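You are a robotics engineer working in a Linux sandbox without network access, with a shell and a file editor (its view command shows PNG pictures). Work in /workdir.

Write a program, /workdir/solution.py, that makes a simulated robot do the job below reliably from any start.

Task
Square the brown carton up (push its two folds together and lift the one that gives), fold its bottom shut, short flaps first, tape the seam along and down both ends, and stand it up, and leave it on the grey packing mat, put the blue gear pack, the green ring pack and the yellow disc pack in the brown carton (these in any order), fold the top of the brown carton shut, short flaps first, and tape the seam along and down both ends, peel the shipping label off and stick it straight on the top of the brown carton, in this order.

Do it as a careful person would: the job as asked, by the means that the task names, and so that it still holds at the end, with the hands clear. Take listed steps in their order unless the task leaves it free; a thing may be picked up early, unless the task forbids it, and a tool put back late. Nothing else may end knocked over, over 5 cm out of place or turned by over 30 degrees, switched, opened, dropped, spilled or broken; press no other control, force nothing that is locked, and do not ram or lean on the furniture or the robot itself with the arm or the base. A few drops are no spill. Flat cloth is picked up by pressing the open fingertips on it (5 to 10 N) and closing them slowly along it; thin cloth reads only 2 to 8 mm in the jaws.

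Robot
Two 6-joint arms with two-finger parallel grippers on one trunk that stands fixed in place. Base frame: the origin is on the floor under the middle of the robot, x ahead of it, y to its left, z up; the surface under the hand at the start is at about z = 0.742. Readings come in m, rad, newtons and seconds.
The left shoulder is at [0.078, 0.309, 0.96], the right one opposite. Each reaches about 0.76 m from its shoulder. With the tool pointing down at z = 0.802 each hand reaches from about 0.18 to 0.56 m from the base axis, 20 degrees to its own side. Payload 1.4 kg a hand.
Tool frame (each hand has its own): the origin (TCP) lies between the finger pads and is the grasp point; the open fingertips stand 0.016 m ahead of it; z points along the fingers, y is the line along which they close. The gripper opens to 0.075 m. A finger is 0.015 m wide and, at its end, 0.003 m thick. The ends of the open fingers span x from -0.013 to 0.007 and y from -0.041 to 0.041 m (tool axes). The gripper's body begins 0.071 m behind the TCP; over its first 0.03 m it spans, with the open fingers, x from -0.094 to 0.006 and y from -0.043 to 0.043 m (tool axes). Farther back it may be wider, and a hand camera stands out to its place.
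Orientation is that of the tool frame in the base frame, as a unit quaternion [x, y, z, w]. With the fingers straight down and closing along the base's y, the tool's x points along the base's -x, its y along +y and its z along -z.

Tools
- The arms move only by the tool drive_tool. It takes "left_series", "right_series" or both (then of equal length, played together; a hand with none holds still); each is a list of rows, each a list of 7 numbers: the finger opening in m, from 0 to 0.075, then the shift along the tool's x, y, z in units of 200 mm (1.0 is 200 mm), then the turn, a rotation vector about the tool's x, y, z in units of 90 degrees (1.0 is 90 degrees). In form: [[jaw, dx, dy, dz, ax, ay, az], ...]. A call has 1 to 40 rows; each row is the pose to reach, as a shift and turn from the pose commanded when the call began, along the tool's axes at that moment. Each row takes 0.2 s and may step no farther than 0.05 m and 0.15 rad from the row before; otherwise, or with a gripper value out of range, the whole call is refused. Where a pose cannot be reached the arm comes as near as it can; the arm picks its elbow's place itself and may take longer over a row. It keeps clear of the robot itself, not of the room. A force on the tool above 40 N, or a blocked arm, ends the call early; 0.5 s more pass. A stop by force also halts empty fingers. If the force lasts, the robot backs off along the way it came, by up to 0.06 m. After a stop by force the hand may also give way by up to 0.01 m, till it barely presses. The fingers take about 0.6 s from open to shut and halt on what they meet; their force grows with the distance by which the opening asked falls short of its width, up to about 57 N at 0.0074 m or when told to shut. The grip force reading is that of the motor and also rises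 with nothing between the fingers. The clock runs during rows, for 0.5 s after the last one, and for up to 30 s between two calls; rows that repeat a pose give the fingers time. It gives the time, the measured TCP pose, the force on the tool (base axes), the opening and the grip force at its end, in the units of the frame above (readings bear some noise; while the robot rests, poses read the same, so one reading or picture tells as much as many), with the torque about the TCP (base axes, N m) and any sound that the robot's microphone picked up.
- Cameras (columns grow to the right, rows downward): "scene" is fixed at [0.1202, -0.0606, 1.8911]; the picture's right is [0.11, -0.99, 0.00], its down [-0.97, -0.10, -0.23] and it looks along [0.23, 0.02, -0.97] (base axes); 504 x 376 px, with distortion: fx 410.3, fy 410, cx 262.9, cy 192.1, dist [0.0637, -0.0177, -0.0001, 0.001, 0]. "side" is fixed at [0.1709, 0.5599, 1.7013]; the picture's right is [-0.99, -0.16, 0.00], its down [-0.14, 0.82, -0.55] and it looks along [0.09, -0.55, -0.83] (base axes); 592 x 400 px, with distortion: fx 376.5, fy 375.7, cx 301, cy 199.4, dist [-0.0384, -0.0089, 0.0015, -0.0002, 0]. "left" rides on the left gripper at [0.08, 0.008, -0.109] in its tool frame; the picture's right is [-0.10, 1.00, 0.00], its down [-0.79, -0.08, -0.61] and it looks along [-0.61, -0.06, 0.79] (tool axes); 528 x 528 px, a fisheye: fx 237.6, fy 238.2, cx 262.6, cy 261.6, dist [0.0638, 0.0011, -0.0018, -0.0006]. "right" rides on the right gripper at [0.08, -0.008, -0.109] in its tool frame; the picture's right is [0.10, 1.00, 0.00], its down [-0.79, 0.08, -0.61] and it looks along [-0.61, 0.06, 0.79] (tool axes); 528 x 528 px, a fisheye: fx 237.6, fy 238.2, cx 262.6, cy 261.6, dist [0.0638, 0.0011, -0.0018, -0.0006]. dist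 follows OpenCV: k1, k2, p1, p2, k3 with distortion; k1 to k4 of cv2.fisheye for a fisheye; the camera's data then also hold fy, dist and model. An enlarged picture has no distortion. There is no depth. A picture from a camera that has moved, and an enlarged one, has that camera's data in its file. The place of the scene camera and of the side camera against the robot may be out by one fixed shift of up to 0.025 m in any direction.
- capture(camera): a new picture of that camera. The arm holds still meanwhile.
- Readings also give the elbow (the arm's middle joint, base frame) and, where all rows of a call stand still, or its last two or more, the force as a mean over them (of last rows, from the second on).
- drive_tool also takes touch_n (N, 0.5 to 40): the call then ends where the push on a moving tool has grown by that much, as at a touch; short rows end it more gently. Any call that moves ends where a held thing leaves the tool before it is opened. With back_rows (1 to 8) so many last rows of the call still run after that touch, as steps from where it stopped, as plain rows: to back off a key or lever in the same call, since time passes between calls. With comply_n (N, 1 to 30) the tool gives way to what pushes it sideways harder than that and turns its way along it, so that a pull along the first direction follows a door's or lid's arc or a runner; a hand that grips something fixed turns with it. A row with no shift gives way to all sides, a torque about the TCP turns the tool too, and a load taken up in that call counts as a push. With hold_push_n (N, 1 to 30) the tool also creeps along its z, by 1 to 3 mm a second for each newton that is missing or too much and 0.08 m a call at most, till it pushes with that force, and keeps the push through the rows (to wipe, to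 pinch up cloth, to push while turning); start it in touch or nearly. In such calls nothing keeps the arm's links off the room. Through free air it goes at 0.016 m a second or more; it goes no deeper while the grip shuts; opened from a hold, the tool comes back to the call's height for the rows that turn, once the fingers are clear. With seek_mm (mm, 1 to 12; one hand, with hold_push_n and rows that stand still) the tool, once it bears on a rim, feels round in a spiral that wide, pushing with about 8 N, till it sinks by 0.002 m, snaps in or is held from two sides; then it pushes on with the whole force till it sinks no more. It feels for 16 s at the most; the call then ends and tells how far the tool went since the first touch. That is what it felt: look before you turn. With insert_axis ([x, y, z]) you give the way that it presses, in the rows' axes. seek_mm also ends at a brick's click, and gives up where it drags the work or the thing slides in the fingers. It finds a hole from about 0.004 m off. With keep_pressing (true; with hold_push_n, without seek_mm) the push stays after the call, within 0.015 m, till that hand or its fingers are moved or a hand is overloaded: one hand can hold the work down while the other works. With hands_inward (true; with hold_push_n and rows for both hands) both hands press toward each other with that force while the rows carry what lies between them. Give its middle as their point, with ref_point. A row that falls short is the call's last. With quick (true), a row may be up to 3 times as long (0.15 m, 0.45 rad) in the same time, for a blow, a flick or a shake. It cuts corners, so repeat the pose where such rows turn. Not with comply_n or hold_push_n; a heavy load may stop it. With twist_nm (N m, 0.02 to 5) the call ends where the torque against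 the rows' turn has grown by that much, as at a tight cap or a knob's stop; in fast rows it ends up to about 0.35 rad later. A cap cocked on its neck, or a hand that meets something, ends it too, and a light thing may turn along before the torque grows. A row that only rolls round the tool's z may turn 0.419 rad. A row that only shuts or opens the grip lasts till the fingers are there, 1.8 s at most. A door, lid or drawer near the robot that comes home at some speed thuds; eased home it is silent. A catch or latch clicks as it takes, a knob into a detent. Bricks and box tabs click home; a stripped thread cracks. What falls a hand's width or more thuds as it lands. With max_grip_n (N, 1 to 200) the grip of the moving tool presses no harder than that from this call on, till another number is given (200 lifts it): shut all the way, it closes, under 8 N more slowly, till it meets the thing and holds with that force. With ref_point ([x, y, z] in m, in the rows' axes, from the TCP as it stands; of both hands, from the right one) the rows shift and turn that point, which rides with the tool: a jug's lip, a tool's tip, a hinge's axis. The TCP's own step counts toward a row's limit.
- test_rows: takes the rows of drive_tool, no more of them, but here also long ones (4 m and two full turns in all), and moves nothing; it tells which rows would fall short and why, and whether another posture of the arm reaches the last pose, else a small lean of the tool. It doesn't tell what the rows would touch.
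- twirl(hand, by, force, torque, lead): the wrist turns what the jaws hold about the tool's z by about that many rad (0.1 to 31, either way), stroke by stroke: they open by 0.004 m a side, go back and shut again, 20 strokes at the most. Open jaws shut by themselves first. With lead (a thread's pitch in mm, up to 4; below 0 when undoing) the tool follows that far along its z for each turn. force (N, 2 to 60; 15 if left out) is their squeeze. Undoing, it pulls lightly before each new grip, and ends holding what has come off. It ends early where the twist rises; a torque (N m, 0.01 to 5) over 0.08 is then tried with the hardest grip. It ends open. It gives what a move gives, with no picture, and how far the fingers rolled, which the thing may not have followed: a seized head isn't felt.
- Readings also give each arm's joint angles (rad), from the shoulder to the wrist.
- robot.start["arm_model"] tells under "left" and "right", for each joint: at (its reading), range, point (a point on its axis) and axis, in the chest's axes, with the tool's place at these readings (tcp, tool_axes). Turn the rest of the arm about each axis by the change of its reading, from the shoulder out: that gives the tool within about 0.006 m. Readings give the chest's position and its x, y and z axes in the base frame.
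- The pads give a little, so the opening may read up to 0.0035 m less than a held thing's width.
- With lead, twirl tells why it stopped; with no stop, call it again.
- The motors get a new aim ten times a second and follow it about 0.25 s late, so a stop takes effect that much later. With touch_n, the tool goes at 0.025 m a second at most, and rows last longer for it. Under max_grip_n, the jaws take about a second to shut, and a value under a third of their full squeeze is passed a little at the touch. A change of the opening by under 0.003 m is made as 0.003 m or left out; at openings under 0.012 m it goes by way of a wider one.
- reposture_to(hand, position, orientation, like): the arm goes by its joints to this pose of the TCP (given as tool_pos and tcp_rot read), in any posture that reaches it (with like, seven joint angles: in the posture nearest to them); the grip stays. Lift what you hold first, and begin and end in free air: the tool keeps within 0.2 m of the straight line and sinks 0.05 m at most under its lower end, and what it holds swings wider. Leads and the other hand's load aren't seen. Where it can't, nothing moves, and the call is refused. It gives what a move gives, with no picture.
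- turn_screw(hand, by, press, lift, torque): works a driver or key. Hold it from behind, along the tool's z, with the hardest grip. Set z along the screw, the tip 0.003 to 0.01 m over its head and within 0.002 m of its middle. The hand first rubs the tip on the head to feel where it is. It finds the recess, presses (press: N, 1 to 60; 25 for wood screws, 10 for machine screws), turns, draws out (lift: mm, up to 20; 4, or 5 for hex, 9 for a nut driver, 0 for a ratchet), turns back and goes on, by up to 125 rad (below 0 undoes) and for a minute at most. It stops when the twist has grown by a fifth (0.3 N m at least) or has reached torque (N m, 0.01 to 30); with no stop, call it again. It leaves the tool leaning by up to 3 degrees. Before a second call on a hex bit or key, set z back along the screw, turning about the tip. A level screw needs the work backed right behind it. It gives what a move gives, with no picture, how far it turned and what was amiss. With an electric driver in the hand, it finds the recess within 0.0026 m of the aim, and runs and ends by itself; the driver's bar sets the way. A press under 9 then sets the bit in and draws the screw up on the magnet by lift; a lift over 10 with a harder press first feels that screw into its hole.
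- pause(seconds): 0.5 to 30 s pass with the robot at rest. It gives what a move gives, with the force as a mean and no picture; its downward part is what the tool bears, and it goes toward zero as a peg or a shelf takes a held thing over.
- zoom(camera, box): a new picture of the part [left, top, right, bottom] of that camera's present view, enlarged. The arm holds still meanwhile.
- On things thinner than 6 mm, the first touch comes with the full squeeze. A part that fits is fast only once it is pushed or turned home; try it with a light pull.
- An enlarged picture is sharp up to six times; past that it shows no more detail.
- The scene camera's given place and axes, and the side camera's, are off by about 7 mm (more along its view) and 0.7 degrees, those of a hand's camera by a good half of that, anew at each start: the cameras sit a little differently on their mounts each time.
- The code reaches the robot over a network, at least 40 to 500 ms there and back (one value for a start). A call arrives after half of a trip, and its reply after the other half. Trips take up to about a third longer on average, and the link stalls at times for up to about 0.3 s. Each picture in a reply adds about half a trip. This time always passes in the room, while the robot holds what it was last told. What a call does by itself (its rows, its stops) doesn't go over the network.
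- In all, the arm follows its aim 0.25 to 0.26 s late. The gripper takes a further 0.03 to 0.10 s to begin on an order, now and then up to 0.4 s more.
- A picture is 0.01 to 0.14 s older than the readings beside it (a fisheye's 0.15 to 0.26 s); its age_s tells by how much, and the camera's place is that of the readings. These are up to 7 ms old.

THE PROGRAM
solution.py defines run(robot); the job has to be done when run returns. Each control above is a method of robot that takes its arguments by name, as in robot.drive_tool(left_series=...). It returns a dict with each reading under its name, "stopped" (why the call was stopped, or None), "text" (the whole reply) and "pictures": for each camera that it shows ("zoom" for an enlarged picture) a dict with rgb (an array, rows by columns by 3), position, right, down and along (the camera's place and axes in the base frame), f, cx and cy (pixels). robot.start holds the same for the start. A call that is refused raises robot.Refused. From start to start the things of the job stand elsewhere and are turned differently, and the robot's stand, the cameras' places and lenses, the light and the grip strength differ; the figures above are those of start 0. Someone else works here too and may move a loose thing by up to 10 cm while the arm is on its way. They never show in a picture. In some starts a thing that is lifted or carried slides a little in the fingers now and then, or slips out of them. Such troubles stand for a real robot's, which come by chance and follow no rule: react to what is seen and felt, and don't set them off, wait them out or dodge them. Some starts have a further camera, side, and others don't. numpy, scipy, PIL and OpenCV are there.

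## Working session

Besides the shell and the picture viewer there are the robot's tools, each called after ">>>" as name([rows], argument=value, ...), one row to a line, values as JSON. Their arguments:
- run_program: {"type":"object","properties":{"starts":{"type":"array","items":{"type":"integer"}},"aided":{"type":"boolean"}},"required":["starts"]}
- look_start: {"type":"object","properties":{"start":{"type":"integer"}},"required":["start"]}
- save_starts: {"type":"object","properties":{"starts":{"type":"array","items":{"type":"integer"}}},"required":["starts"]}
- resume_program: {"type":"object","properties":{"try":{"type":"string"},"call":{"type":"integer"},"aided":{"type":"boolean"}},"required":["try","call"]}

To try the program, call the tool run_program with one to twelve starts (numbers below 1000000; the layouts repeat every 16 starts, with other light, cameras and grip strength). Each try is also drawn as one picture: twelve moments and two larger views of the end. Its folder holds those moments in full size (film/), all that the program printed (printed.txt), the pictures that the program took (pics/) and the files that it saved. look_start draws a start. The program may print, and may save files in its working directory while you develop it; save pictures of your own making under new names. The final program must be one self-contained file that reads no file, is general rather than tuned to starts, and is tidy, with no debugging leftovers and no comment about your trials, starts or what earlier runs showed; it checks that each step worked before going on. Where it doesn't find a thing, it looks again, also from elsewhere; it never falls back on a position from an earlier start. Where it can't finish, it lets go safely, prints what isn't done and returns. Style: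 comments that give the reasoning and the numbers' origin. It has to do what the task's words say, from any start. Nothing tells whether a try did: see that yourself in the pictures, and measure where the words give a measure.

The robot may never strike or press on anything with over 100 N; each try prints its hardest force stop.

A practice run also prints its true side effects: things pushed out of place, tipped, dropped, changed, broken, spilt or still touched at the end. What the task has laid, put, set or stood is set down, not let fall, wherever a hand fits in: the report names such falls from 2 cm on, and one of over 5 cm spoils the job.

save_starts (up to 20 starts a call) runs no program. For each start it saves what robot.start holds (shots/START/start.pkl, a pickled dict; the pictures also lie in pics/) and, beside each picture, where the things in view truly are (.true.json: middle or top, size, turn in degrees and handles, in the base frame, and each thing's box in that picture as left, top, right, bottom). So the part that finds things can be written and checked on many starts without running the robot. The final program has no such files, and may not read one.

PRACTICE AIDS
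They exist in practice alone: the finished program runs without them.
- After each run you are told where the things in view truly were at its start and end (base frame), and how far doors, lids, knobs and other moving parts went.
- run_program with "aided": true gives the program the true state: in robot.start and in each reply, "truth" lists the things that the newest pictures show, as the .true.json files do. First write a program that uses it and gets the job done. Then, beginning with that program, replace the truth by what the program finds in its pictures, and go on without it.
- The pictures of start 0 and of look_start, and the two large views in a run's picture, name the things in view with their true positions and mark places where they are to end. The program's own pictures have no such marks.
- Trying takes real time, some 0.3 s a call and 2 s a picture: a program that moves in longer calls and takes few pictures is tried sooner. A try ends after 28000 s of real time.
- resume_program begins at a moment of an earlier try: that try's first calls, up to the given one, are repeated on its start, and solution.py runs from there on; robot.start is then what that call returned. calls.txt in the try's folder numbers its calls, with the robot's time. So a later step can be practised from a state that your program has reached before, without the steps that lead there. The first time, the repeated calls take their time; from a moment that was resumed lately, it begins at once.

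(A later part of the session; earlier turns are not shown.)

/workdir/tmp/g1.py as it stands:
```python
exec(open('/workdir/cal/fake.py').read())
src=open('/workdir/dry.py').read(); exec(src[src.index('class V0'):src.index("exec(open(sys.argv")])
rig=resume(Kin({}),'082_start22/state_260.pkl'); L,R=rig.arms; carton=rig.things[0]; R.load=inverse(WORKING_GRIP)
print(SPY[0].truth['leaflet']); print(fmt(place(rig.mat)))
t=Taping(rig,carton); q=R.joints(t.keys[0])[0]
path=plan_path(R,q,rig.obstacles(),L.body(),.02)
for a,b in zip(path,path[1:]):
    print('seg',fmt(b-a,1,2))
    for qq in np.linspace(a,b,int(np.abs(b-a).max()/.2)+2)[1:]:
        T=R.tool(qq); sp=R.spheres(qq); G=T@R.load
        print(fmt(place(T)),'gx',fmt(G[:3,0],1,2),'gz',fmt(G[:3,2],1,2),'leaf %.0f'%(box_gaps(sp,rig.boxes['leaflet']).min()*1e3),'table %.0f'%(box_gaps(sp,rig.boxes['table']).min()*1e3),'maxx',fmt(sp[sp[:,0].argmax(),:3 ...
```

```bash
cd /workdir; cat prog/p5_carton.py; cat prog/pz_dev.py; cat exp/g1.py
```

```text
# ---------------------------------------------------------------------------------------------------------
# Handling the carton
# ---------------------------------------------------------------------------------------------------------
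def see_carton(rig, carton, shift=0.008, yaw=4, shear=3, scan=(), others=()):
    views = see(rig, carton, rig.arms, shift, yaw, np.r_[shear, np.full(8, 2)], scan, others)
    if carton.standing and carton.pose[1, 0] > 0:       # the front is the long wall that faces the robot
        vars(carton).update(vars(carton.half_turned()))
    return views


def check_carton(rig, arm, carton):
    """A last look from where the hand waits, since someone may have moved the carton meanwhile. From so near, little
    of it may show, so it counts as moved only if it fits clearly better elsewhere."""
    views, here, there, loose = [take_view(rig, arm)], copy.copy(carton), copy.copy(carton), np.full(9, 2)
    here.fit(views, np.r_[on_table(0.002, 1), loose], reaches=(8, 5, 3))
    merit = here.merit(views)
    checked(rig, carton, here, views, merit)  #dev
    if merit < 0.45:
        there.fit(views, np.r_[on_table(0.05, 10), loose], (1000, 400, 400, 400), (12, 8, 5, 3))
        note('      elsewhere %.2f' % there.merit(views), fmt(place(there.pose) - place(carton.pose)))  #dev
        if there.merit(views) > merit + 0.25 and norm(place(there.pose) - place(carton.pose)) > 0.015:
            raise Mishap("the carton is no longer where it was")


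def pinch(rig, arm, way):
    """Closes on a flap at the second pose of the way, from where the hand waits at the first."""
    arm.point, opening = 0 * Z, arm.jaw
    rig.move({arm: way[1]}, step=0.012, rest=1)
    rig.set_jaw(arm, 0, max_grip_n=200)
    if not 0.0005 < arm.gap < 0.007:        # the card reads about 0.003
        rig.set_jaw(arm, opening)
        rig.move({arm: way[0]})
        raise Mishap("the flap wasn't caught")


def slide_flat(rig, carton, goal):
    """Takes the flat carton between two fingertips, by its folds or its flaps' edges, and slides it toward the
    goal, turning it by 40 degrees at most. Pressed on from above, it would stick to the mat."""
    by = np.clip(wrap(heading(goal[:3, 0]) - carton.yaw), -40, 40)
    flanks = np.array([(x, y, -1) for x in (0, -1) for y in (-0.47, 0.47)]).T      # the shut fingers' edges

    def grip(arm, feet, quarters, offset, choosy):
        rightward, forward = (turn(Z, -90 * quarters) @ v for v in (X, Y))
        inward = -MIRROR[arm.name] * rightward
        spot = offset * forward - inward * (LONG_CREASE + FLAP if quarters % 2 else (LENGTH + WIDTH) / 2)
        low = spot[0] < -0.1        # the right part of the flat stands 5 mm off the mat
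        spot[2] = 0 if low else 0.0055
        track = np.vstack([carry(feet[0], spot - 0.016 * inward + [0.035 * Z, 0 * Z]), carry(feet, spot)])
        normals, ahead = axes(feet) @ inward, track[-1] - track[2]

        def make(azimuth, tilt, roll):
            R = attitude(heading(track[4] - ARM_BASE[arm.name]) + azimuth, tilt, roll)
            points = leading(R, normals[2])
            rise = rise_of(R, points)
            # The tip has to meet the low edge with its very end, or with a flank that doesn't hang over it.
            good = ((normals[::4] @ R @ flanks / (R @ flanks)[:, 2:]).max((1, 2)) < 0.3) & (rise < 0.0045 - 0.0025 * low)
            # A finger that is pushed along point first digs in where it touches the mat.
            firm = gripping(R, normals[0]) & gripping(R, normals[-1]) & (R[..., 2] @ ahead < 0.15 * norm(ahead) + 0.003)
            return only(good & (firm | (not choosy)), holding(track + rise[:, None, None] * Z, R[:, None], points[:, None])), points

        return *rig.plan(arm, "slide the carton", make, [(-140, 0, 140), (0, 25, 55), (-180, 180)],
                         dict.fromkeys((0, 1, 4, 6), {}), gap=0, but=["carton"], beside=FAR_AWAY), normals, 3 * normals - 1.5 * low * Z

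    def plan(option):
        choosy, share, quarters, offset = option
        feet = blend(carton.foot, flat_pose(*place(goal)[:2], carton.yaw + by, MAT_Z), np.linspace(0, share, 5)[:, None])
        # No corner may swing into the leaflet's foot, 0.19 m behind the mat's middle and to the right of it.
        corners = carry(inverse(rig.mat) @ feet @ inverse(carton.foot), carton.corners())
        excess = np.where(corners[..., 1] < 0.05, corners[..., 0] - 0.18, 0).max(1)
        feet = shifted(feet, -np.outer(np.maximum(excess - max(excess[0], 0), 0), X))
        return {arm: grip(arm, feet, quarters, offset, choosy) for arm in rig.arms}, feet[-1]

    askew = (carton.yaw + by / 2 + 90) / 90
    sides = sorted((n for n in range(-4, 5) if abs(n - askew) < 0.7), key=lambda n: abs(n - askew))
    grips, end = first_of(plan, list(itertools.product((True, False), (1, 0.5), sides, (0, -0.045, 0.045, -0.09, 0.09))))
    for arm, (way, arm.point, _, _) in grips.items():
        rig.travel(arm, way[0], 0)
        check_carton(rig, arm, carton)
        rig.settle(arm, way[1], step=0.012)
    rig.move({arm: shifted(way[2], 0.003 * normals[0]) for arm, (way, _, normals, _) in grips.items()},
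             {arm: pushes[0] * Z for arm, (_, _, _, pushes) in grips.items()}, step=0.005)
    rig.move({arm: way[2:] for arm, (way, _, _, _) in grips.items()},
             {arm: pushes for arm, (_, _, _, pushes) in grips.items()}, step=0.01, least=3, rest=2)
    note('   lag', *(fmt(arm.where() - carry(arm.aim, arm.point)) + fmt(arm.force, 1) for arm in grips), level=2)  #dev
    rig.move({arm: shifted(way[-1], np.array([0 * Z, -0.01 * normals[-1], 0.04 * Z - 0.01 * normals[-1]]))
              for arm, (way, _, normals, _) in grips.items()}, {arm: np.zeros((3, 3)) for arm in grips}, least=2)
    carton.lay(*place(end)[:2], heading(end[:3, 0]), False)


def square_up(rig, carton):
    """The lower long flap stands 4 mm proud of the short flap above it. The left fingertip pins that ledge
    while the right hand pushes the right fold in and lifts it. The creases spring back by about 50 degrees,
    so the walls are led on to their stop at 135."""
    left, right = rig.arms
    shear = carton.form[0]
    wall = carton.foot @ pose(-X * WIDTH / 2 * cosd(shear))     # under the middle of the front wall
    ledge = -SHORT_CREASE - FLAP
    swept = wall @ pose((-0.1, 0, 0.08)), vec(0.2, -ledge, 0.07)        # by the rising flaps

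    def make_pin(along, azimuth, tilt, roll):
        # The tip slides in just over the lower flap, till it has pushed the edge of the upper one on by 3 mm.
        R = attitude(carton.yaw + azimuth, tilt, roll)
        points = leading(R, wall[:3, 1])
        spots = np.c_[along, 0 * along + ledge, 0.0045 + rise_of(R, points)]
        track = spots[:, None] + [(0, -0.018, 0.025), (0, -0.014, 0), (0, 0.003, 0)]
        return holding(carry(wall, track), R[:, None], points[:, None]), points

    pin, left.point = rig.plan(left, "pin the carton", make_pin,
                               [(-0.03, 0.015, 0.022), (45, 65, 85), (35, 50, 56), (-105, -90, -75)],
                               {0: {}, 1: {}, 2: {"touched": [swept]}}, gap=0, but=["carton"], beside=FAR_AWAY)

    # The lower one of the open right fingers slips under the fold and follows the right wall round its crease.
    angles = np.linspace(max(shear - 10, 0), 138, 15)
    radius = WIDTH - 0.012 - 0.0002 * np.minimum(angles, 90)
    arc = np.c_[LENGTH / 2 + radius * cosd(angles), 0 * angles, 0.003 + radius * sind(angles)]
    arc = np.vstack([arc[0] + (0.04, 0, 0.025), arc[0] + X * 0.035, arc])
    # Each of the four creases resists with some 0.2 N m more once it has yielded.
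    pushes = np.interp(angles, (20, 90), (0, 5))[:, None] * np.c_[-sind(angles), 0 * angles, cosd(angles)]

    def make_lift(across, azimuth, tilt, side):
        side = np.where(side > 0, 1, -1)
        lower = np.outer(side, Y) * (OPEN / 2 + 0.0015) + TIP
        R = attitude(carton.yaw + azimuth, tilt, 90 * side)
        return holding(carry(wall, across[:, None, None] * Y + arc), R[:, None], lower[:, None]), lower

    lift, right.point = rig.plan(right, "lift the fold", make_lift,
                                 [(-0.04, -0.025, 0.04), (110, 135, 160), (35, 45, 55), (-1, 1)],
                                 {0: {"but": ()}, 1: {}, 2: {}, 11: {}, 16: {}}, gap=OPEN, but=["carton"],
                                 beside=left.spheres(left.joints(pin[2])[0], 0))
    rig.travel(right, lift[0], OPEN)
    rig.travel(left, pin[0], 0)
    check_carton(rig, right, carton)
    rig.settle(left, pin[1], step=0.012)
    rig.shift(left, place(pin[2]) - place(pin[1]), step=0.004)
    rig.move({left: shifted(pin[2], -Z * 0.002)}, {left: 2 * wall[:3, 1] - 8 * Z}, least=4, rest=1)
    rig.settle(right, lift[1], step=0.012)
    pushes = pushes @ axes(wall).T
    rig.move({right: lift[2:7]}, {right: pushes[:5]}, step=0.005)
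    rig.move({right: lift[7:]}, {right: pushes[5:]}, step=0.008, rest=6)
    watch(rig, right, left)  #dev
    back = [k for k in range(13, -1, -1) if angles[k] > 65]
    rig.move({right: lift[2:][back]}, {right: 0 * Z}, step=0.012)
    rig.move({left: [pin[2], pin[0]], right: [right.aim, shifted(right.aim, wall[:3, 0] * 0.03)]},
             {left: np.zeros((2, 3))}, least=2)
    carton.pose = shifted(carton.pose, wall[:3, 0] * WIDTH / 2 * (cosd(84) - cosd(shear)))
    carton.form = carton.posed(shear=84).form


def stand_up(rig, carton, goal):
    """The right hand pinches the upper long flap, carries the lying carton to the goal and swings it up onto its
    far end. The wrist can't make the whole quarter turn, so the hand begins ahead of the flap. In the air the
    carton's weight bends that flap by some 11 degrees; it lands on its front edge and is tipped upright on that."""
    arm = rig.right
    edge = vec(0, -WIDTH / 2 - THICK, -LONG_CREASE - (THICK / 2 if carton.form[5] > 45 else FLAP))
    angles, lifts = vec(0, 15, 35, 55, 70, 70, 80, 90), vec(0, 0.02, 0.035, 0.035, 0.03, 0, 0, 0)
    edges = blend(carton.foot @ pose(-Y * edge[2]), goal @ pose(Y * edge[1]), vec(0, 0.05, 0.4, 0.8, 1, 1, 1, 1)[:, None])
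    poses = edges @ pose(np.outer(lifts, Z), turn(X, 90 - angles)) @ pose(-edge)
    crease = vec(WIDTH / 2 * cosd(carton.form[0]), WIDTH / 2 + THICK / 2, LONG_CREASE)
    level = carton.pose @ pose(crease, turn(X, carton.form[3]))

    def make(along, height, swing, ahead, behind, side):
        grips = pose(np.c_[along, 0 * along, height], turn(Y, swing) @ turn(Z, (side > 0) * 180) @ DOWN)
        leads = (np.outer(ahead, (1, 0.8, 0.4, 0, 0, 0, 0, 0)) - np.outer(behind, (0, 0, 0, 0, 0, 0, 0.4, 1))
                 + (0, 3, 8, 12, 11, 8, 3, 0))
        ways = poses @ pose(crease, turn(X, -leads)) @ grips[:, None]
        first, back = pose(place(level @ grips), axes(ways[:, 0])), (FLAP + 0.026 - height)[:, None]
        return [np.concatenate([shifted(first, back * level[:3, 2])[:, None], first[:, None], ways,
                                shifted(ways[:, -1], back * (Z - 0.5 * goal[:3, 1]))[:, None]], 1)]

    way, = rig.plan(arm, "stand the carton up", make,
                    [(-0.05, 0.01, 0.07), (0.03, 0.042, 0.055), (-25, 0, 45), (15, 22, 32), (0, 2, 14), (-1, 1)],
                    {0: {}, 1: {"but": ()}, 3: {}, 6: {}, 9: {}, 10: {}}, gap=0.06, but=["carton"], beside=FAR_AWAY)
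    arm.point = 0 * Z
    rig.park(rig.left)
    rig.travel(arm, way[0], 0.06)
    check_carton(rig, arm, carton)
    pinch(rig, arm, way)
    rig.move({arm: way[2:7]}, step=0.012, rest=2)
    watch(rig, arm)  #dev
    rig.move({arm: way[7:-1]}, step=0.008, rest=2)
    watch(rig, arm)  #dev
    rig.set_jaw(arm, 0.04)
    rig.move({arm: way[-1]})
    carton.lay(*place(goal)[:2], heading(goal[:3, 0]), True)


def swing_upright(rig, carton, goal):
    """Two fingertips squeeze the end walls of the taped carton near its open end, so that it hangs between them as
    on an axle, 0.03 m from its centre of mass. Lifted, it swings upright by itself; if it stands on its flaps, it
    is first tipped past their edge."""
    offset = 0.042 if carton.form[5] > 45 else -0.042
    axle = pose(carry(carton.pose, offset * Z), turn(Z, wrap(carton.yaw + 90, 180) - 90))
    lifted, landed = 0.138, LONG_CREASE + THICK / 2 + abs(offset)       # its corners swing on 0.122 m

    def grip(arm, frames):
        inward = -MIRROR[arm.name] * X
        walls = frames @ pose(-inward * (LENGTH / 2 + THICK))
        track = np.concatenate([walls[:1] @ pose(0.02 * Z - 0.03 * inward), walls, walls[-1:] @ pose(0.02 * Z - 0.03 * inward)])

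        def make(azimuth, tilt, roll):
            R = attitude(heading(inward) + azimuth, tilt, roll)
            points = leading(R, inward)
            return only(gripping(R, inward) & (inward @ R[..., 2].T > 0.55), track @ holding(0 * Z, R, points)[:, None]), points

        checks = {k: {"touched": [(frames[np.clip(k - 1, 0, len(frames) - 1)], vec(LENGTH / 2 + THICK, 0.125, 0.125))]}
                  for k in (0, 1, 5, 7, 8)}
        return *rig.plan(arm, "carry the carton", make, [(-60, 0, 60), (35, 45, 80), (-180, 180)], checks,
                         gap=0, but=["carton"], beside=FAR_AWAY), axes(walls) @ inward

    def plan(side):
        edge = vec(0, side * (WIDTH / 2 + THICK), MAT_Z - place(axle)[2])
        tipped = axle @ pose(edge - turn(X, -side * np.linspace(0, 45 * carton.standing, 4)) @ edge)
        up = pose(np.r_[place(tipped[-1])[:2], MAT_Z + lifted], axes(axle))
        frames = np.array([*tipped, up, hovering(goal, lifted), hovering(goal, landed)])
        return {arm: grip(arm, frames) for arm in rig.arms}

    def lead(part, squeeze, **options):
        rig.move({arm: way[1:-1][part] for arm, (way, _, _) in grips.items()},
                 {arm: squeeze * (inward[part] + 0.1 * Z) for arm, (_, _, inward) in grips.items()}, **options)
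        swung(rig)  #dev
        # Without the carton between them, the soft arms close in by 0.03 m.
        return norm(rig.left.where() - rig.right.where()) > LENGTH - 0.01

    # It swings best over the mat's middle, clear of the leaflet and of the table's edge.
    grips = first_of(plan, (-1, 1) if place(axle)[0] > rig.mat[0, 3] - 0.045 else (1, -1))
    for arm, (way, arm.point, inward) in grips.items():
        rig.travel(arm, way[0], 0)
        check_carton(rig, arm, carton)
        rig.settle(arm, shifted(way[1], -0.008 * inward[0]), 0.002, step=0.012)
    lead(0, 1, step=0.004)
    held = (lead(0, 6, least=3, rest=1) and lead(slice(1, 5), 6, step=0.01, least=2)
            and lead(5, 6, step=0.01, rest=10) and lead(6, 6, step=0.005, rest=2))
    rig.move({arm: arm.aim for arm in grips}, dict.fromkeys(grips, 0 * Z), least=3)
    rig.move({arm: shifted(arm.aim, place(way[-1]) - place(way[-2])) for arm, (way, _, _) in grips.items()}, step=0.01)
    if offset < 0:
        carton.form = carton.turned_over().form
    carton.lay(*place(goal)[:2], heading(goal[:3, 0]), True)
    if not held:
        raise Mishap("the carton has slipped")


# ---- development only
import sys, pickle, glob, os, time as _time
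np.set_printoptions(precision=4, suppress=True, linewidth=200)
LEVEL = 1; SPY = [None]; STOP = [99]
import builtins
def to_file():
    """everything printed goes to log.txt; troubles are also printed"""
    def p(*a, **k):
        with open('log.txt', 'a') as h: builtins.print(*a, file=h)
        if str(a[0]).startswith(('Trouble', 'Not done', 'The job', 'END')): builtins.print(SPY[0].n, str(a[0])[:150].replace('Trouble with the step ', ''), *a[1:])
    globals()['print'] = p
def note(*a, level=1):
    if level <= LEVEL: print(*a)
class Spy:
    """wraps the robot: keeps truth, prints odd lines"""
    def __init__(s, robot, n=0):
        s.r = robot; s.fake = 0; s.truth = {}; s.start = robot.start; s.Refused = robot.Refused; s.n = n; s.last = robot.start; s.note(robot.start); s.t0 = _time.time(); SPY[0] = s
    def note(s, r):
        for t in r.get('truth') or []: s.truth[t['name']] = t
        if 'time' in r: s.last = r
    def __getattr__(s, k):
        f = getattr(s.r, k)
        def g(**kw):
            s.n += 1; r = f(**kw); s.note(r)
            extra = [l[:150] for l in r['text'].split('\n') if l and not l.startswith(('time', 'left_', 'right_', 'chest', 'left joints', 'right joints', 'stops so far', 'heard: rip'))]
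            if extra and k == 'drive_tool': print('   >>', s.n, extra)
            return r
        return g
def pack_view(v): return dict(lens=v.lens, frame=v.frame, white=v.white, shown=np.packbits(v.shown), fit=v.fit)
def unpack_view(d):
    v = View(d['lens'], d['frame']); v.white = d['white']; v.shown = np.unpackbits(d['shown'])[:v.shown.size].reshape(v.shown.shape); v.fit = d['fit']; return v
def fmt(v, k=1e3, n=0): return '[' + ' '.join('%.*f' % (n, x * k) for x in np.ravel(v)) + ']'
class _P(pickle.Pickler):
    def persistent_id(s, o):
        if isinstance(o, Spy): return ('spy',)
        if isinstance(o, type) and globals().get(o.__name__) is o and o.__name__ in ('Rig', 'Arm', 'Thing', 'Carton', 'Job', 'View'): return ('cls', o.__name__)
class _U(pickle.Unpickler):
    def persistent_load(s, p): return SPY[0] if p[0] == 'spy' else globals()[p[1]]
def dump(o, f):
    with open(f, 'wb') as h: _P(h).dump(o)
def undump(f):
    with open(f, 'rb') as h: return _U(h).load()
def mark(job, name):
    s = SPY[0]; note('== %s at call %d, t %.0f, real %.0f' % (name, s.n, s.last['time'], _time.time() - s.t0)); sys.stdout.flush()
    if not getattr(s, 'fake', 0): dump((job, s.truth), 'state_%d.pkl' % s.n)
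def resume(robot, f):
    s = Spy(robot, int(f.split('_')[-1][:-4])); job, t = undump('/workdir/runs/' + f); s.truth = {**t, **s.truth}; upgrade(job); return job
def to_model(rig): return rig.mat @ pose(-vec(*SPY[0].truth['grey packing mat']['top']))
def angles():
    T = SPY[0].truth; return ' '.join(''.join(w[0] for w in k.split()[2:]) + '=%.0f' % t['now'] for k, t in sorted(T.items(), key=lambda kt: kt[0].split()[::-1]) if k.startswith('brown carton') and 'now' in t)
def peek(rig, what, cam='scene'):
    if LEVEL < 2 or getattr(SPY[0], 'fake', 0): return
    rig.read(rig.robot.capture(camera=cam)); t = SPY[0].truth.get('brown carton')
    if t: print('   peek', what, t['centre'], t['yaw'], t['tilt'], angles())
def report(rig, thing, views, before):
    s = SPY[0]
    if getattr(s, 'fake', 0): return
    dump(dict(views=[pack_view(v) for v in views], thing=thing, before=before, truth=s.truth, mat=rig.mat), 'look_%d.pkl' % s.n)
    note('  saw', s.n, thing.name, '%.2f' % thing.share, fmt(place(thing.pose)), 'yaw %.1f' % heading(thing.pose[:3, 0]), fmt(thing.form, 1), 'moved', fmt(place(thing.pose) - place(before[0])), fmt(np.degrees(twist_between(before[0], thing.pose)[3:]), 1, 1))
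    t = s.truth.get('brown carton')
    if t and thing.name == 'carton':
        F = thing.pose @ thing.layout(thing.form); p = carry(to_model(rig), vec(*t['centre'])); d = place(F[[0, 2]]) - p; k = norm(d).argmin()
        note('      err', fmt(d[k], n=1), '%.1f' % wrap(thing.yaw - heading(rig.mat[:3, 0]) - t['yaw'], 180), angles())
def true_pose(rig, name, k='centre'):
    t = SPY[0].truth[name]; return to_model(rig) @ pose(vec(*t[k]), turn(Z, t['yaw']))
def watch(rig, *arms, level=2):
    """pictures that don't teach the model, and how each arm stands against its aim"""
    if LEVEL < level or SPY[0].fake: return
    for a in arms: rig.read(rig.robot.capture(camera=a.name))
    print('   watch', SPY[0].n, *(a.name[0] + fmt(a.where() - carry(a.aim, a.point)) + fmt(a.force, 1) for a in arms), angles())
FREE = []
def explain(rig, arm, what, way, free, values, checks, scene):
    FREE.append((free, arm.name[0] + '.' + what))
    if not (LEVEL >= 3 or LEVEL >= 1 and free < 0.3): return
    o = []
    for T, (k, special) in zip(way, checks.items()):
        s = {**scene, **special}; f = rig.freedom(arm, T[None], **s)[0]; q, room = arm.joints(T); sp = arm.spheres(q, s.get('gap')); but = s.get('but', ())
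        if f > free + .1 or f > .9: continue
        d = {n: box_gaps(sp, b) for n, b in rig.boxes.items() if n not in but and n != 'table'}
        d.update({t.name.split()[0] + str(j): box_gaps(sp, b) for t in rig.things if t.name not in but for j, b in enumerate(t.boxes())})
        behind = (carry(T, TIP) - sp[:, :3]) @ T[:3, 2]; behind[HAND_SPHERES:] = 1
        d.update({'T%d' % j: np.where(behind < s.get('tip', .02), 1, box_gaps(sp, b)) for j, b in enumerate([*s.get('touched', ()), rig.boxes['table']])})
        am = np.clip(.2 * behind, .005, .02); n = min(d, key=lambda n: (d[n] / am).min()); i = (d[n] / am).argmin()
        other = s.get('beside'); ap = sphere_gap(sp, rig.other(arm).body() if other is None else other)
        m = np.r_[q - arm.error[:6] - JOINT_LOW, JOINT_HIGH - q + arm.error[:6]]; j = 'reach' if m.min() > room + 1e-6 else 'j%d%s' % (m.argmin() % 6 + 1, '-+'[m.argmin() // 6])
        o.append('%d:%s' % (k, j if abs(room / .2 - f) < 1e-6 else 'arm%.0f#%d' % (ap * 1e3, np.argmin([sphere_gap(x[None], rig.other(arm).body() if other is None else other) for x in sp])) if abs((ap - .01) / .03 - f) < 1e-6 else '%s#%d=%.0f' % (n, i, d[n][i] * 1e3)))
    print('   plan %s %s %.2f' % (arm.name[0], what, free), '[' + ' '.join('%.0f' % (v * 1e3 if abs(v) < .3 else v) for v in values) + ']', *o)
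def zoom(rig, arm, p, size):
    if SPY[0].fake: return
    v = take_view(rig, arm); px = v.project(p); d = norm(p - place(v.frame)); h = min(max(v.lens['f'] * size / d / 2, 30), 200); px = np.clip(px, h, 527 - h)
    rig.robot.zoom(camera=arm.name, box=[int(px[0] - h), int(px[1] - h), int(px[0] + h), int(px[1] + h)]); return v
TRACE = [0]
def brief(rig):
    t = SPY[0].truth.get('brown carton'); return '%s %.0f t%.0f ' % (fmt(t['centre']), t['yaw'], t['tilt']) + ' '.join(a for a in angles().split() if a[1] in TRACE[1:] or a[1] == 'w' and a[0] == 'r')
def traced(rig, arms, k):
    if not TRACE[0] or SPY[0].fake: return
    if k % TRACE[0] == 0: rig.read(rig.robot.capture(camera='scene'))
    print('    t', SPY[0].n, k, *(a.name[0] + fmt(-a.lag()) + 'F' + fmt(a.push, 1) for a in arms), brief(rig) if k % TRACE[0] == 0 else '')

def upgrade(rig):
    """states saved by earlier versions"""
    rig = getattr(rig, 'rig', rig)
    for a in rig.arms:
        if not hasattr(a, 'idle'): a.idle = False
        if not hasattr(a, 'held'): a.held, a.load = None, np.eye(4)
        if not hasattr(a, 'source'): a.source = None
    for t in rig.things:
        n = new_gun() if t.name == 'gun' else new_pack(t.name.split()[0]) if 'pack' in t.name else new_feeder() if t.name == 'feeder' else Carton()
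        for k in ('mass', 'spheres'): setattr(t, k, getattr(n, k))
def taped(rig, t, name, T):
    if not TRACE[0] or SPY[0].fake: return
    a = t.arm; TRACE.append(0); k = TRACE.count(0)
    if k % TRACE[0] == 0: rig.read(rig.robot.capture(camera='scene'))
    print('   ', SPY[0].n, name, fmt(carry(inverse(t.top), carry(T, a.point))[::2]), fmt((a.where() - carry(T, a.point)) @ axes(t.top)), fmt(t.lead @ axes(t.top)), 'rip' * any('rip' in l for l in rig.heard), brief(rig) if k % TRACE[0] == 0 else '')
def swung(rig, n=1):
    if not TRACE[0] or SPY[0].fake: return
    for k in range(n):
        r = rig.read(rig.robot.capture(camera='scene')); t = SPY[0].truth['brown carton']; print('   swing %.1f' % r['time'], fmt(t['centre']), t['yaw'], t['tilt'], *(a.name[0] + fmt(-a.lag()) for a in rig.arms))
def pick(robot, table):
    """resumes from the state whose time is nearest: {time: (file, function)}"""
    f, g = table[min(table, key=lambda t: abs(t - robot.start['time']))]; job = resume(robot, f); g(job, job.rig); print('cpu %.0f real %.0f' % (_time.process_time(), _time.time() - SPY[0].t0))
def shot(rig, cam='scene'):
    if not SPY[0].fake: rig.read(rig.robot.capture(camera=cam))
    return brief(rig)
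def lags(rig): return ' '.join(a.name[0] + fmt(-a.lag()) + 'F' + fmt(a.force, 1) for a in rig.arms)
def spy_moves(rig, cam='scene', only_push=False):
    """prints every move"""
    old = Rig.move
    def move(self, ways, pushes=None, *a, **k):
        old(self, ways, pushes, *a, **k)
        if not only_push or any(norm(a.push) > 0 for a in self.arms): print('    m', SPY[0].n, *(a.name[0] + fmt(a.where()) + fmt(-a.lag()) + 'F' + fmt(a.push, 1) for a in ways), shot(self, cam) if cam else '')
    Rig.move = move
def checked(rig, carton, here, views, merit):
    if SPY[0].fake: return
    dump(dict(views=[pack_view(v) for v in views], thing=carton, before=(carton.pose, carton.form), truth=SPY[0].truth, mat=rig.mat), 'check_%d.pkl' % SPY[0].n)
    note('    check', SPY[0].n, '%.2f %.2f' % (here.share, merit), fmt(place(here.pose) - place(carton.pose)))

def spied(name, cam='scene'):
    """logs every move made inside the function of that name"""
    owner, key = (globals(), name) if '.' not in name else (None, name.split('.')[1])
    f = globals()[name] if owner else getattr(globals()[name.split('.')[0]], key)
    def g(*a, **k):
        global LEVEL
        old, lv = Rig.move, LEVEL; print('  >', name); spy_moves(None, cam); LEVEL = 3
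        try: return f(*a, **k)
        finally: Rig.move = old; LEVEL = lv
    if owner: owner[key] = g
    else: setattr(globals()[name.split('.')[0]], key, g)
def run(robot):
    global LEVEL; LEVEL=1; TRACE[:]=[0]; to_file()
    spied('swing_upright')
    for n in ('lower_pack','push_aside','Labelling.peel','Labelling.stick'): spied(n,None)
    try: Job(Spy(robot)).work()
    except Exception:
        import traceback; print('END', traceback.format_exc()[-600:])
    print('END real %.0f cpu %.0f'%(_time.time()-SPY[0].t0,_time.process_time()))
```

```bash
cd /workdir; cat prog/p4_things.py
```

```text
# ---------------------------------------------------------------------------------------------------------
# The things of the job, as sets of boxes that are fitted to the pictures
# ---------------------------------------------------------------------------------------------------------
def cast(eye, points, frames, halves):
    """Where the rays from the eye through the points enter each box: 1 is at the point, inf is a miss."""
    turned = np.swapaxes(axes(frames), -1, -2).astype(np.float32)
    start = turned @ (eye - place(frames))[..., None].astype(np.float32)
    pace = 1 / (turned @ (points - eye).T.astype(np.float32) + 1e-9)
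    middle, reach = -start * pace, halves[:, :, None].astype(np.float32) * np.abs(pace)
    enter, leave = (middle - reach).max(-2), (middle + reach).min(-2)
    return np.where((enter < leave) & (enter > 0), enter, np.float32(np.inf))


def box_edges(halves, spacing):
    """Points along the edges of boxes: the box's number, the place, the direction, and both faces' normals."""
    rows = []
    for part, half in enumerate(halves):
        for k, i, j in itertools.product(range(3), (-1, 1), (-1, 1)):
            along, one, two = np.roll(np.eye(3), -k, 0) * vec(1, i, j)[:, None]
            count = int(2 * half[k] / spacing)
            rows += [np.r_[part, (one + two + along * u) * half, along, one, two]
                     for u in (np.arange(count) + 0.5) / max(count, 1) * 2 - 1]
    rows = np.array(rows)
    return (rows[:, 0].astype(int), *np.split(rows[:, 1:], 4, 1))


class Thing:
    """A rigid thing. `parts` are its boxes: colour, pose in the thing's frame, half sizes. `unseen` are more
    boxes, which count only for keeping clear; `spheres` stand for it while it is carried."""

    def __init__(self, name, parts, rest_z, spacing=0.006, unseen=(), mass=0, spheres=None):
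        self.name, self.rest_z, self.unseen, self.mass, self.spheres = name, rest_z, unseen, mass, spheres
        self.colours, self.local, self.halves = (np.array(column) for column in zip(*parts))
        self.edges = box_edges(self.halves, spacing)
        self.pose, self.form = None, np.zeros(0)        # `form` holds the angles of what can move in it
        self.share = 0                                  # of its outline that fitted at the last look

    def layout(self, form):
        return self.local

    def frames(self, x):
        """The poses of its boxes, for a twist from where it is thought to be, followed by a form."""
        return nudged(self.pose, x[..., :6])[..., None, :, :] @ self.layout(x[..., 6:])

    def boxes(self):
        return list(zip(self.pose @ self.layout(self.form), self.halves)) + [
            (self.pose @ frame, half) for frame, half in self.unseen]

    def corners(self):
        signs = np.array(list(itertools.product((-1, 1), repeat=3)))
        return np.vstack([carry(frame, signs * half) for frame, half in self.boxes()])

    def outline(self, view, frames):
        """The visible edges beyond which the camera sees the room, another colour or something well behind."""
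        part, local, along, one, two = self.edges
        eye, R = place(view.frame), axes(frames)[part]
        points, first, second = (np.einsum("nij,nj->ni", R, v) for v in (local, one, two))
        points += place(frames)[part]
        rim = ((eye - points) * first).sum(1) * ((eye - points) * second).sum(1) < 0
        part, local, along, one, two, points, first, second = (
            column[rim] for column in (*self.edges, points, first, second))
        inside, outside = (cast(eye, points + way * (first + second), frames, self.halves) for way in (-5e-4, 5e-4))
        distance = norm(points - eye)
        alone = np.isinf(outside.min(0)) | (self.colours[outside.argmin(0)] != self.colours[part])
        keep = ((1 - inside.min(0)) * distance < 0.004) & (alone | ((outside.min(0) - 1) * distance > 0.015))
        colours, alone = self.colours[part[keep]], alone[keep]

        def accept(log_inside, log_outside):
            good = np.zeros(log_inside.shape[:-1], bool)
            for colour in set(colours):
                mine = colours == colour
                good[mine] = view.coloured(log_inside[mine], colour, pale=True) & ~(
                    alone[mine, None] & view.coloured(log_outside[mine], colour))
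            return good

        return part[keep], local[keep], along[keep], (one + two)[keep], accept

    def likeness(self, views, spread, rng):
        """A score for guesses: the rays through the thing that show its colour, less those that don't."""
        corners = self.corners()
        points = rng.uniform(corners.min(0) - spread - 0.015, corners.max(0) + spread + 0.015, (300, 3))
        shown = [np.array([view.shows(points, colour) for colour in self.colours]) for view in views]
        rays = np.arange(len(points))
        most = max(sum((s[0] > 0).sum() for s in shown), 20)

        def score(guesses):
            total = 0
            for view, colours in zip(views, shown):
                depth = cast(place(view.frame), points, self.frames(guesses), self.halves)
                total = total + (colours[depth.argmin(-2), rays] * np.isfinite(depth.min(-2))).sum(-1)
            return total / most

        return lambda guesses: np.concatenate([score(g) for g in np.array_split(guesses, len(guesses) // 100 + 1)])

    def fit(self, views, sd, counts=(), reaches=(6, 4, 3, 2), pivot=None):
        """Corrects pose and form, which may be off by about `sd` (a twist about its origin or a `pivot`, then the
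        form's angles). With `counts` a rough search by its colour comes first."""
        x = mean = np.r_[np.zeros(6), self.form]
        modes = np.diag(sd)
        modes[3:6, :3] = 0 if pivot is None else np.cross(modes[3:6, 3:6], place(self.pose) - pivot)
        cov, rng = modes.T @ modes, np.random.default_rng(0)
        if counts:
            x = search(self.likeness(views, 1.5 * sd[:3], rng), mean, cov, counts, rng)
        x, _, self.share = refine(views, self.frames, self.outline, x, mean, cov, reaches)
        self.pose, self.form = nudged(self.pose, x[:6]), x[6:]
        return self.share

    def merit(self, views):
        """How well the last fit explains the pictures; a true one gives 0.7 or more as a rule."""
        return self.share

    def spot(self, views, mat):
        """Where on the table most pictures show its colour, at about the height of its middle."""
        points = carry(mat, np.moveaxis(np.mgrid[-0.2:0.3:0.008, -0.56:0.6:0.008, 0:1], 0, -1)[:, :, 0])
        points[..., 2] = self.rest_z
        votes = np.array([view.shows(points, self.colours[0]) for view in views])
        agreed = np.where(votes > 0, votes, 2 * votes).sum(0) / (np.abs(votes).sum(0) + 1)
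        size = np.sort(self.halves[0])[1] / 0.008
        agreed = ndimage.gaussian_filter(np.maximum(agreed, 0), 0.7 * max(size, 2))
        return points[np.unravel_index(agreed.argmax(), agreed.shape)], agreed.max()


def on_table(shift, yaw):
    """The doubt of a pose on the table; its height and tilt are known but for errors of the cameras."""
    return np.r_[shift, shift, 0.0015, np.radians([0.5, 0.5, yaw])]


def nearest_views(views, point, count):
    return sorted((view for view in views if view.sees(point)), key=lambda v: norm(place(v.frame) - point))[:count]


# Sizes of the packs, the gun and the feeder were measured in pictures.
PACK_SIZES = {"blue": vec(0.092, 0.048, 0.028), "green": vec(0.094, 0.048, 0.03), "yellow": vec(0.05, 0.05, 0.028)}
PACK_MASSES = {"blue": 0.35, "green": 0.3, "yellow": 0.2}       # weighed in the hand, like the gun
# The gun's frame: x from the handle to the head, y away from the roller's side, z along the roll's axis.
ROLL, ROLLER, HANDLE = vec(0.0368, 0.009, 0.001), vec(0.1415, -0.0505, 0), vec(-0.087, -0.018, 0)
# The feeder's frame: the label sticks out toward -y.
LABEL_HALF, LABEL_PLACE = vec(0.036, 0.023, 0.0003), vec(0, -0.06, 0.038)


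def new_pack(colour):
    size = PACK_SIZES[colour]
    end = (size[0] - size[1]) / 2 * X
    return Thing(colour + " pack", [(colour, np.eye(4), size / 2)], TABLE_Z + size[2] / 2, 0.004,
                 mass=PACK_MASSES[colour], spheres=beads(-end, end, 3, 0.028))


def new_gun():
    roll = [("orange", pose(ROLL, turn(Z, angle)), vec(0.053, 0.0106, 0.024)) for angle in np.arange(8) * 22.5]
    spheres = np.vstack([np.c_[ROLL + turn(Z, np.arange(6) * 60) @ X * 0.028, np.full(6, 0.029)],
                         beads(HANDLE - X * 0.055, HANDLE + X * 0.055, 5, 0.017),
                         *(beads(ROLLER + Z * z, vec(0.1, -0.025, z), 3, 0.015) for z in (-0.016, 0.016))])
    return Thing("gun", roll + [("red", pose(HANDLE), vec(0.064, 0.0095, 0.0155))], TABLE_Z + 0.029,
                 unseen=[(pose((0.12, -0.04, 0)), vec(0.033, 0.023, 0.029))], mass=0.38, spheres=spheres)


def new_feeder():
    parts = [("dark", np.eye(4), vec(0.06, 0.059, 0.0375)), ("white", pose(LABEL_PLACE), LABEL_HALF)]
    return Thing("feeder", parts, TABLE_Z + 0.0375, 0.004)


# The carton, measured in pictures: length and width between its creases, thickness, and the flaps' length.
# The long flaps' creases lie 4 mm farther out than those of the short ones.
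LENGTH, WIDTH, THICK, FLAP = 0.22, 0.15, 0.0035, 0.075
LONG_CREASE, SHORT_CREASE = 0.0505, 0.0466
FRICTION = 0.5      # of card on the mat, or under a pack
FORM = "shear", "front", "right", "back", "left"


class Carton(Thing):
    """Its frame has x along its length and z toward the end that is being worked on. That end points up when
    the carton stands, and toward the flat pose's -y when it lies. The form holds the angle between its walls
    (90 when square), then the fold of the four flaps of that end and of the far end (0 open, 90 shut), in the
    order front (-y), right (+x), back, left."""

    def __init__(self):
        lengths, creases = (LENGTH, WIDTH) * 2, (LONG_CREASE, SHORT_CREASE) * 2
        walls = [vec(length, THICK, 2 * crease) / 2 for length, crease in zip(lengths, creases)]
        flaps = [vec(length - 0.007, THICK, FLAP) / 2 for length in lengths]
        super().__init__("carton", [("card", np.eye(4), half) for half in walls + flaps + flaps], MAT_Z, 0.008)
        self.form, self.standing = np.r_[2.0, np.zeros(8)], False

    def layout(self, form):
        shear, none = form[..., 0], 0 * form[..., 0]
        side = np.stack([cosd(shear), sind(shear), none], -1) * WIDTH / 2
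        # A lying carton rests on its front wall, so its middle sinks as it shears.
        middle = np.stack([none, (sind(shear) - 1) * WIDTH / 2 * (not self.standing), none], -1)
        walls = np.stack([pose(middle + offset, turn(Z, angle)) for offset, angle in (
            (-side, none), (X * LENGTH / 2, shear), (side, none + 180), (-X * LENGTH / 2, shear + 180))], -3)
        walls = walls @ pose(-Y * THICK / 2)
        creases = np.outer((LONG_CREASE, SHORT_CREASE) * 2, Z)
        near = walls @ pose(creases, turn(X, -form[..., 1:5])) @ pose(Z * FLAP / 2)
        far = walls @ pose(-creases, turn(X, form[..., 5:9])) @ pose(-Z * FLAP / 2)
        return np.concatenate([walls, near, far], -3)

    def posed(self, pose=None, **angles):
        """A copy that stands otherwise; `angles` may name shear, front, right, back and left."""
        other = copy.copy(self)
        other.pose = self.pose if pose is None else pose
        other.form = np.array([angles.get(name, now) for name, now in itertools.zip_longest(FORM, self.form)])
        return other

    def crease(self, flap):
        """The frame of a flap's crease, by name: x along it, y into the carton, z along the open flap."""
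        side = FORM.index(flap) - 1
        return self.pose @ self.layout(self.form)[side] @ pose(Z * self.halves[side, 2])

    def angle(self, name):
        return self.form[FORM.index(name)]

    def scan(self, views, flap):
        """Tries every angle of a flap and keeps the one at which most edges show where they should."""
        def support(angle):
            frames = self.pose @ self.layout(self.posed(**{flap: angle}).form)
            return sum((found[0] == part).sum() - 0.5 * (sought == part).sum() for found, sought in (
                match(view, self.outline, frames, 2) for view in views))

        part, angles = 3 + FORM.index(flap), np.arange(-20, 125 if flap in ("left", "right") else 96, 2.5)
        supports = ndimage.gaussian_filter1d([support(angle) for angle in angles], 0.5)
        supports += 2 * np.exp(-((angles - self.angle(flap)) / 5) ** 2)     # a hidden flap stays as it is thought to be
        note('   scan', flap, fmt(supports - np.median(supports), 1), level=4)  #dev
        self.form = self.posed(**{flap: angles[supports.argmax()]}).form

    def tape_shows(self, views):
        """Whether the tape's colour shows along the middle of the standing carton's top, if any picture tells."""
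        line = carry(self.foot, np.c_[np.linspace(-0.09, 0.09, 10), np.zeros(10), np.full(10, self.corners()[:, 2].max() - MAT_Z)])
        return sum(view.shows(line, "orange").sum() for view in views) > 0

    def merit(self, views):
        """Wrong states share many edges with the true one, so its silhouette has to fit, too. Only the tape tells
        which end of a half-shut carton is up."""
        corners = self.corners()
        points = np.random.default_rng(0).uniform(corners.min(0) - (0.04, 0.04, 0), corners.max(0) + 0.04, (2000, 3))
        frames, both, either = self.pose @ self.layout(self.form), 0, 1
        for view in views:
            hit = np.isfinite(cast(place(view.frame), points, frames, self.halves).min(0))
            shown = np.where(hit, np.maximum(*(view.shows(points, colour) for colour in ("card", "orange"))), view.shows(points, "card"))
            both, either = both + (hit & (shown > 0)).sum(), either + (hit & (shown < 0) | (shown > 0)).sum()
        upside_down = self.standing and self.form[1] < 20 and self.tape_shows(views)
        return self.share - 2 * max(0.9 - both / either, 0) - 0.3 * upside_down

    def half_turned(self):
        """The same carton, with front and back, and right and left, named the other way round."""
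        other = self.posed(self.pose @ pose(0 * Z, turn(Z, 180)))
        other.form = self.form[[0, 3, 4, 1, 2, 7, 8, 5, 6]]
        return other

    def turned_over(self):
        """The same carton, worked on at its other end. It has yet to be laid somewhere."""
        other = copy.copy(self)
        other.form = np.r_[180 - self.form[0], self.form[[7, 6, 5, 8, 3, 2, 1, 4]]]
        return other

    def tumbled(self):
        """How the half-shut carton may come to rest near its place: on its open end, or on a long wall."""
        shut_up, open_up = (self.turned_over(), self) if self.form[5] > 45 else (self, self.turned_over())
        states = [copy.copy(state) for state in (shut_up, open_up, open_up)]
        for state, yaw, standing in zip(states, (0, 0, 180), (True, False, False)):
            state.lay(*place(self.pose)[:2], wrap(self.yaw + 90, 180) - 90 + yaw, standing)
        return states

    def lay(self, x, y, yaw, standing):
        """Thinks of it as resting on the mat there."""
        self.standing = standing
        height = LONG_CREASE + (THICK / 2 if self.form[5] > 45 else FLAP) if standing else WIDTH / 2 + THICK
        self.pose = flat_pose(x, y, yaw, MAT_Z + height) @ pose(0 * Z, turn(X, 0 if standing else 90))

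    @property
    def yaw(self):
        return heading(self.pose[:3, 0])

    @property
    def foot(self):
        """The flat pose on the mat under its middle."""
        return flat_pose(*place(self.pose)[:2], self.yaw, MAT_Z)


def find_anywhere(thing, views, mat, good=0.55):
    """Finds a thing that rests on the table, wherever and however it is turned. Its colour tells about where
    it is; the likeliest turns are then fitted one by one, till the share `good` of its outline fits."""
    point, agreed = thing.spot(views, mat)
    near = nearest_views(views, point, 4)
    thing.share = 0
    if agreed < 0.1 or not near:
        return 0
    if isinstance(thing, Carton):
        thing.lay(*point[:2], 0, thing.standing)
    else:
        thing.pose = pose(point)
    rng, size, start = np.random.default_rng(0), np.ptp(thing.corners(), axis=0).max(), (thing.pose, thing.form)
    guesses = np.tile(np.r_[np.zeros(6), thing.form], (8, 120, 1))
    guesses[..., 5] = (np.arange(8)[:, None] + rng.random((8, 120))) * math.pi / 4
    guesses[..., :3] = rng.normal(0, 0.008 + 0.1 * size, (8, 120, 3)) * (1, 1, 0) - spin(
        Z, guesses[..., 5]) @ (place(thing.local[0]) * (1, 1, 0))
    scores = thing.likeness(near, size * vec(0.3, 0.3, 0), rng)(np.vstack(guesses)).reshape(8, -1)
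    fits = []
    for sector in np.argsort(-scores.max(1)):
        thing.pose, thing.form = nudged(start[0], guesses[sector, scores[sector].argmax(), :6]), start[1]
        thing.fit(near, np.r_[on_table(0.015, 12), np.full(len(thing.form), 0.5)], (300, 120, 120))
        fits.append((thing.share, thing.pose, thing.form))
        if thing.share > good:
            break
    thing.share, thing.pose, thing.form = max(fits, key=lambda fit: fit[0])
    return thing.share


def face_flat_right(carton, views):
    """A flat carton's outline is the same after a half turn, but the dark slots between its upper flaps lie off
    its middle, toward the left fold."""
    darkness = []
    for way in (1, -1):
        lines = np.array([[(way * (WIDTH - LENGTH) / 2 + x, side * y, 0.011) for x in np.arange(-6, 7) * 0.002]
                          for side in (-1, 1) for y in np.arange(0.06, 0.12, 0.01)])
        points = carry(carton.foot, lines)
        dips = [(np.median(log, -1) - log.min(-1))[view.sees(points).all(-1)]
                for view in views for log in [view.sample(view.log[..., 1], view.project(points))]]
        darkness.append(np.concatenate(dips + [[0]]).mean())
    note('   slots', fmt(darkness, 1, 2), level=2)  #dev
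    if darkness[1] > darkness[0]:
        carton.lay(*place(carton.pose)[:2], carton.yaw + 180, False)
        carton.fit(views, np.r_[on_table(0.004, 2), np.full(9, 0.5)])


def look_from(rig, arm, points, distance=(0.22, 0.42), elevation=(35, 80), avoid=()):
    """Takes the hand by a short way to where its camera shows the points and much of the mat's outline, and
    takes a picture. It keeps away from the places of the views `avoid`."""
    for farther in (0, 0.08, 0.2):
        tools, share = viewpoints(rig, arm, points, np.add(distance, farther), np.subtract(elevation, (50 * farther, 0)))
        if len(tools) > 3:
            break
    else:
        raise Mishap(f"the {arm.name} camera finds no place to look from")
    way = norm((arm.joints(tools)[0] - arm.joints(arm.aim)[0]) * (1, 1, 1, 0.6, 0.6, 0.4))
    merit = 4 * share + in_sight(arm, tools, carry(rig.mat, MAT_POINTS[::6])) - 0.5 * way
    for view in avoid:
        merit -= np.exp(-(norm(carry(tools, camera_place(arm.name)) - place(view.frame)) / 0.15) ** 2)
    rig.travel(arm, tools[merit.argmax()])
    arm.idle = True
    return take_view(rig, arm)


def see(rig, thing, arms, shift=0.008, yaw=4, form=(), scan=(), others=()):
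    """Looks at a thing with the cameras of these arms and corrects its pose, which may be off by about so much
    (m, degrees), and its form. The flaps named in `scan` may have any angle, and `others` are further states in
    which it may be. If none of them fits there, they are sought farther off, at last all over the table."""
    size, guesses, seen = np.ptp(thing.corners(), axis=0).max(), [thing, *others], []
    for attempt in range(3):
        for arm in arms:
            seen.append(look_from(rig, arm, guesses[0].corners(), (0.12 + 0.35 * size, 0.22 + 0.7 * size), avoid=seen))
        views, fits = seen[-len(arms):], []
        for effort in range(3):
            for trial in map(copy.copy, guesses):
                if effort == 2:
                    find_anywhere(trial, views, rig.mat)
                sd = np.r_[on_table(shift + 0.035 * (effort == 1), yaw + 10 * (effort == 1)), form]
                trial.fit(views, sd, (1000, 400, 400, 400) * (effort == 1), (10, 7, 5, 3, 2))
                flaps = FORM[1:] if scan and effort else scan
                for flap in flaps:
                    trial.scan(views, flap)
                if flaps:
                    trial.fit(views, np.r_[on_table(0.003, 2), np.full(9, 2)], reaches=(3, 2))
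                fits.append((trial.merit(views), trial))
            merit, best = max(fits, key=lambda fit: fit[0])
            note('   fits', fmt([f for f, _ in fits], 1, 2), level=2 - (effort > 0))  #dev
            if merit > 0.66 - 0.04 * effort - 0.06 * attempt:
                report(rig, best, views, (thing.pose, thing.form))  #dev
                vars(thing).update(vars(best))
                return views
        for arm in rig.arms:
            around = carry(rig.mat, MAT_POINTS[::4] - 0.25 * MIRROR[arm.name] * Y)
            seen.append(look_from(rig, arm, around, (0.3, 0.55), avoid=seen))
        guesses = sorted(map(copy.copy, guesses), key=lambda guess: -find_anywhere(guess, seen, rig.mat))
    raise Mishap(f"the {thing.name} is not to be seen")


def confirm(rig, arm, thing):
    """A last look from where the hand waits, since someone may have moved the thing meanwhile. Gives the small
    correction by which the hand's way has to be moved."""
    view, before = take_view(rig, arm), (thing.pose, thing.form)
    thing.fit([view], np.r_[on_table(0.004, 2), np.full(len(thing.form), 1)], reaches=(12, 8, 5, 3))
    report(rig, thing, [view], before)  #dev
    if thing.share < 0.25 or norm(place(thing.pose) - place(before[0])) > 0.012:
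        thing.pose, thing.form = before
        raise Mishap(f"the {thing.name} is no longer where it was")
    return thing.pose @ inverse(before[0])


# ---------------------------------------------------------------------------------------------------------
# Picking up and setting down
# ---------------------------------------------------------------------------------------------------------
def hovering(T, height=0.06):
    return shifted(T, height * Z)


def pick_up(rig, arm, thing, grip, opening, width, squeeze=200):
    """Takes a thing at the tool pose `grip`, where it is `width` thick, and lifts it a little."""
    arm.point = TIP
    rig.travel(arm, hovering(grip), opening)
    grip = confirm(rig, arm, thing) @ grip
    rig.settle(arm, hovering(grip, 0.035), 0.002)
    rig.settle(arm, grip, 0.002, step=0.012)
    rig.set_jaw(arm, 0, max_grip_n=squeeze)
    if abs(arm.gap - width) > 0.006:
        rig.set_jaw(arm, opening)
        rig.move({arm: hovering(grip)})
        raise Mishap(f"the {thing.name} wasn't caught")
    rig.things.remove(thing)
    arm.held, arm.load, arm.source = thing, inverse(arm.pose) @ thing.pose, (thing.pose, opening)
    rig.move({arm: hovering(grip, 0.04)}, step=0.012, rest=1)
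    see_held(rig, arm)


def see_held(rig, arm):
    """Corrects how the load sits in the hand: it sinks round the fingers' pads and may slide between them."""
    thing, view = arm.held, take_view(rig, arm)
    view.frame, thing.pose = view.mount, arm.load
    before = arm.load, thing.form  #dev
    thing.fit([view], np.r_[0.004, 0.002, 0.002, np.radians([0.5, 4, 1])], reaches=(24, 16, 10, 6, 4, 3), pivot=0 * Z)
    report(rig, thing, [view], before)  #dev
    if thing.share > 0.3:
        arm.load = thing.pose
    thing.pose = arm.pose @ arm.load


def set_down(rig, arm, goal, opening, above=0):
    """Lowers the load from just over its goal till it rests there (or is so much above), and draws the hand up."""
    thing, arm.point = arm.held, place(arm.load)
    T = hovering(goal, above) @ inverse(arm.load)
    rig.settle(arm, hovering(T, 0.012), 0.002, step=0.012)
    rig.move({arm: shifted(arm.aim, -0.013 * Z)}, step=0.004)
    arm.held = None
    rig.things.append(thing)
    rig.move({arm: arm.aim}, least=2, rest=1)
    thing.pose = flat_pose(*place(arm.pose @ arm.load)[:2], heading((arm.pose @ arm.load)[:3, 0]), place(goal)[2])
    rig.set_jaw(arm, opening)
    rig.move({arm: hovering(arm.aim)}, step=0.015)
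    arm.idle = True


def put_back(rig, arm):
    rig.travel(arm, hovering(arm.source[0]) @ inverse(arm.load))
    see_held(rig, arm)
    set_down(rig, arm, *arm.source)
```

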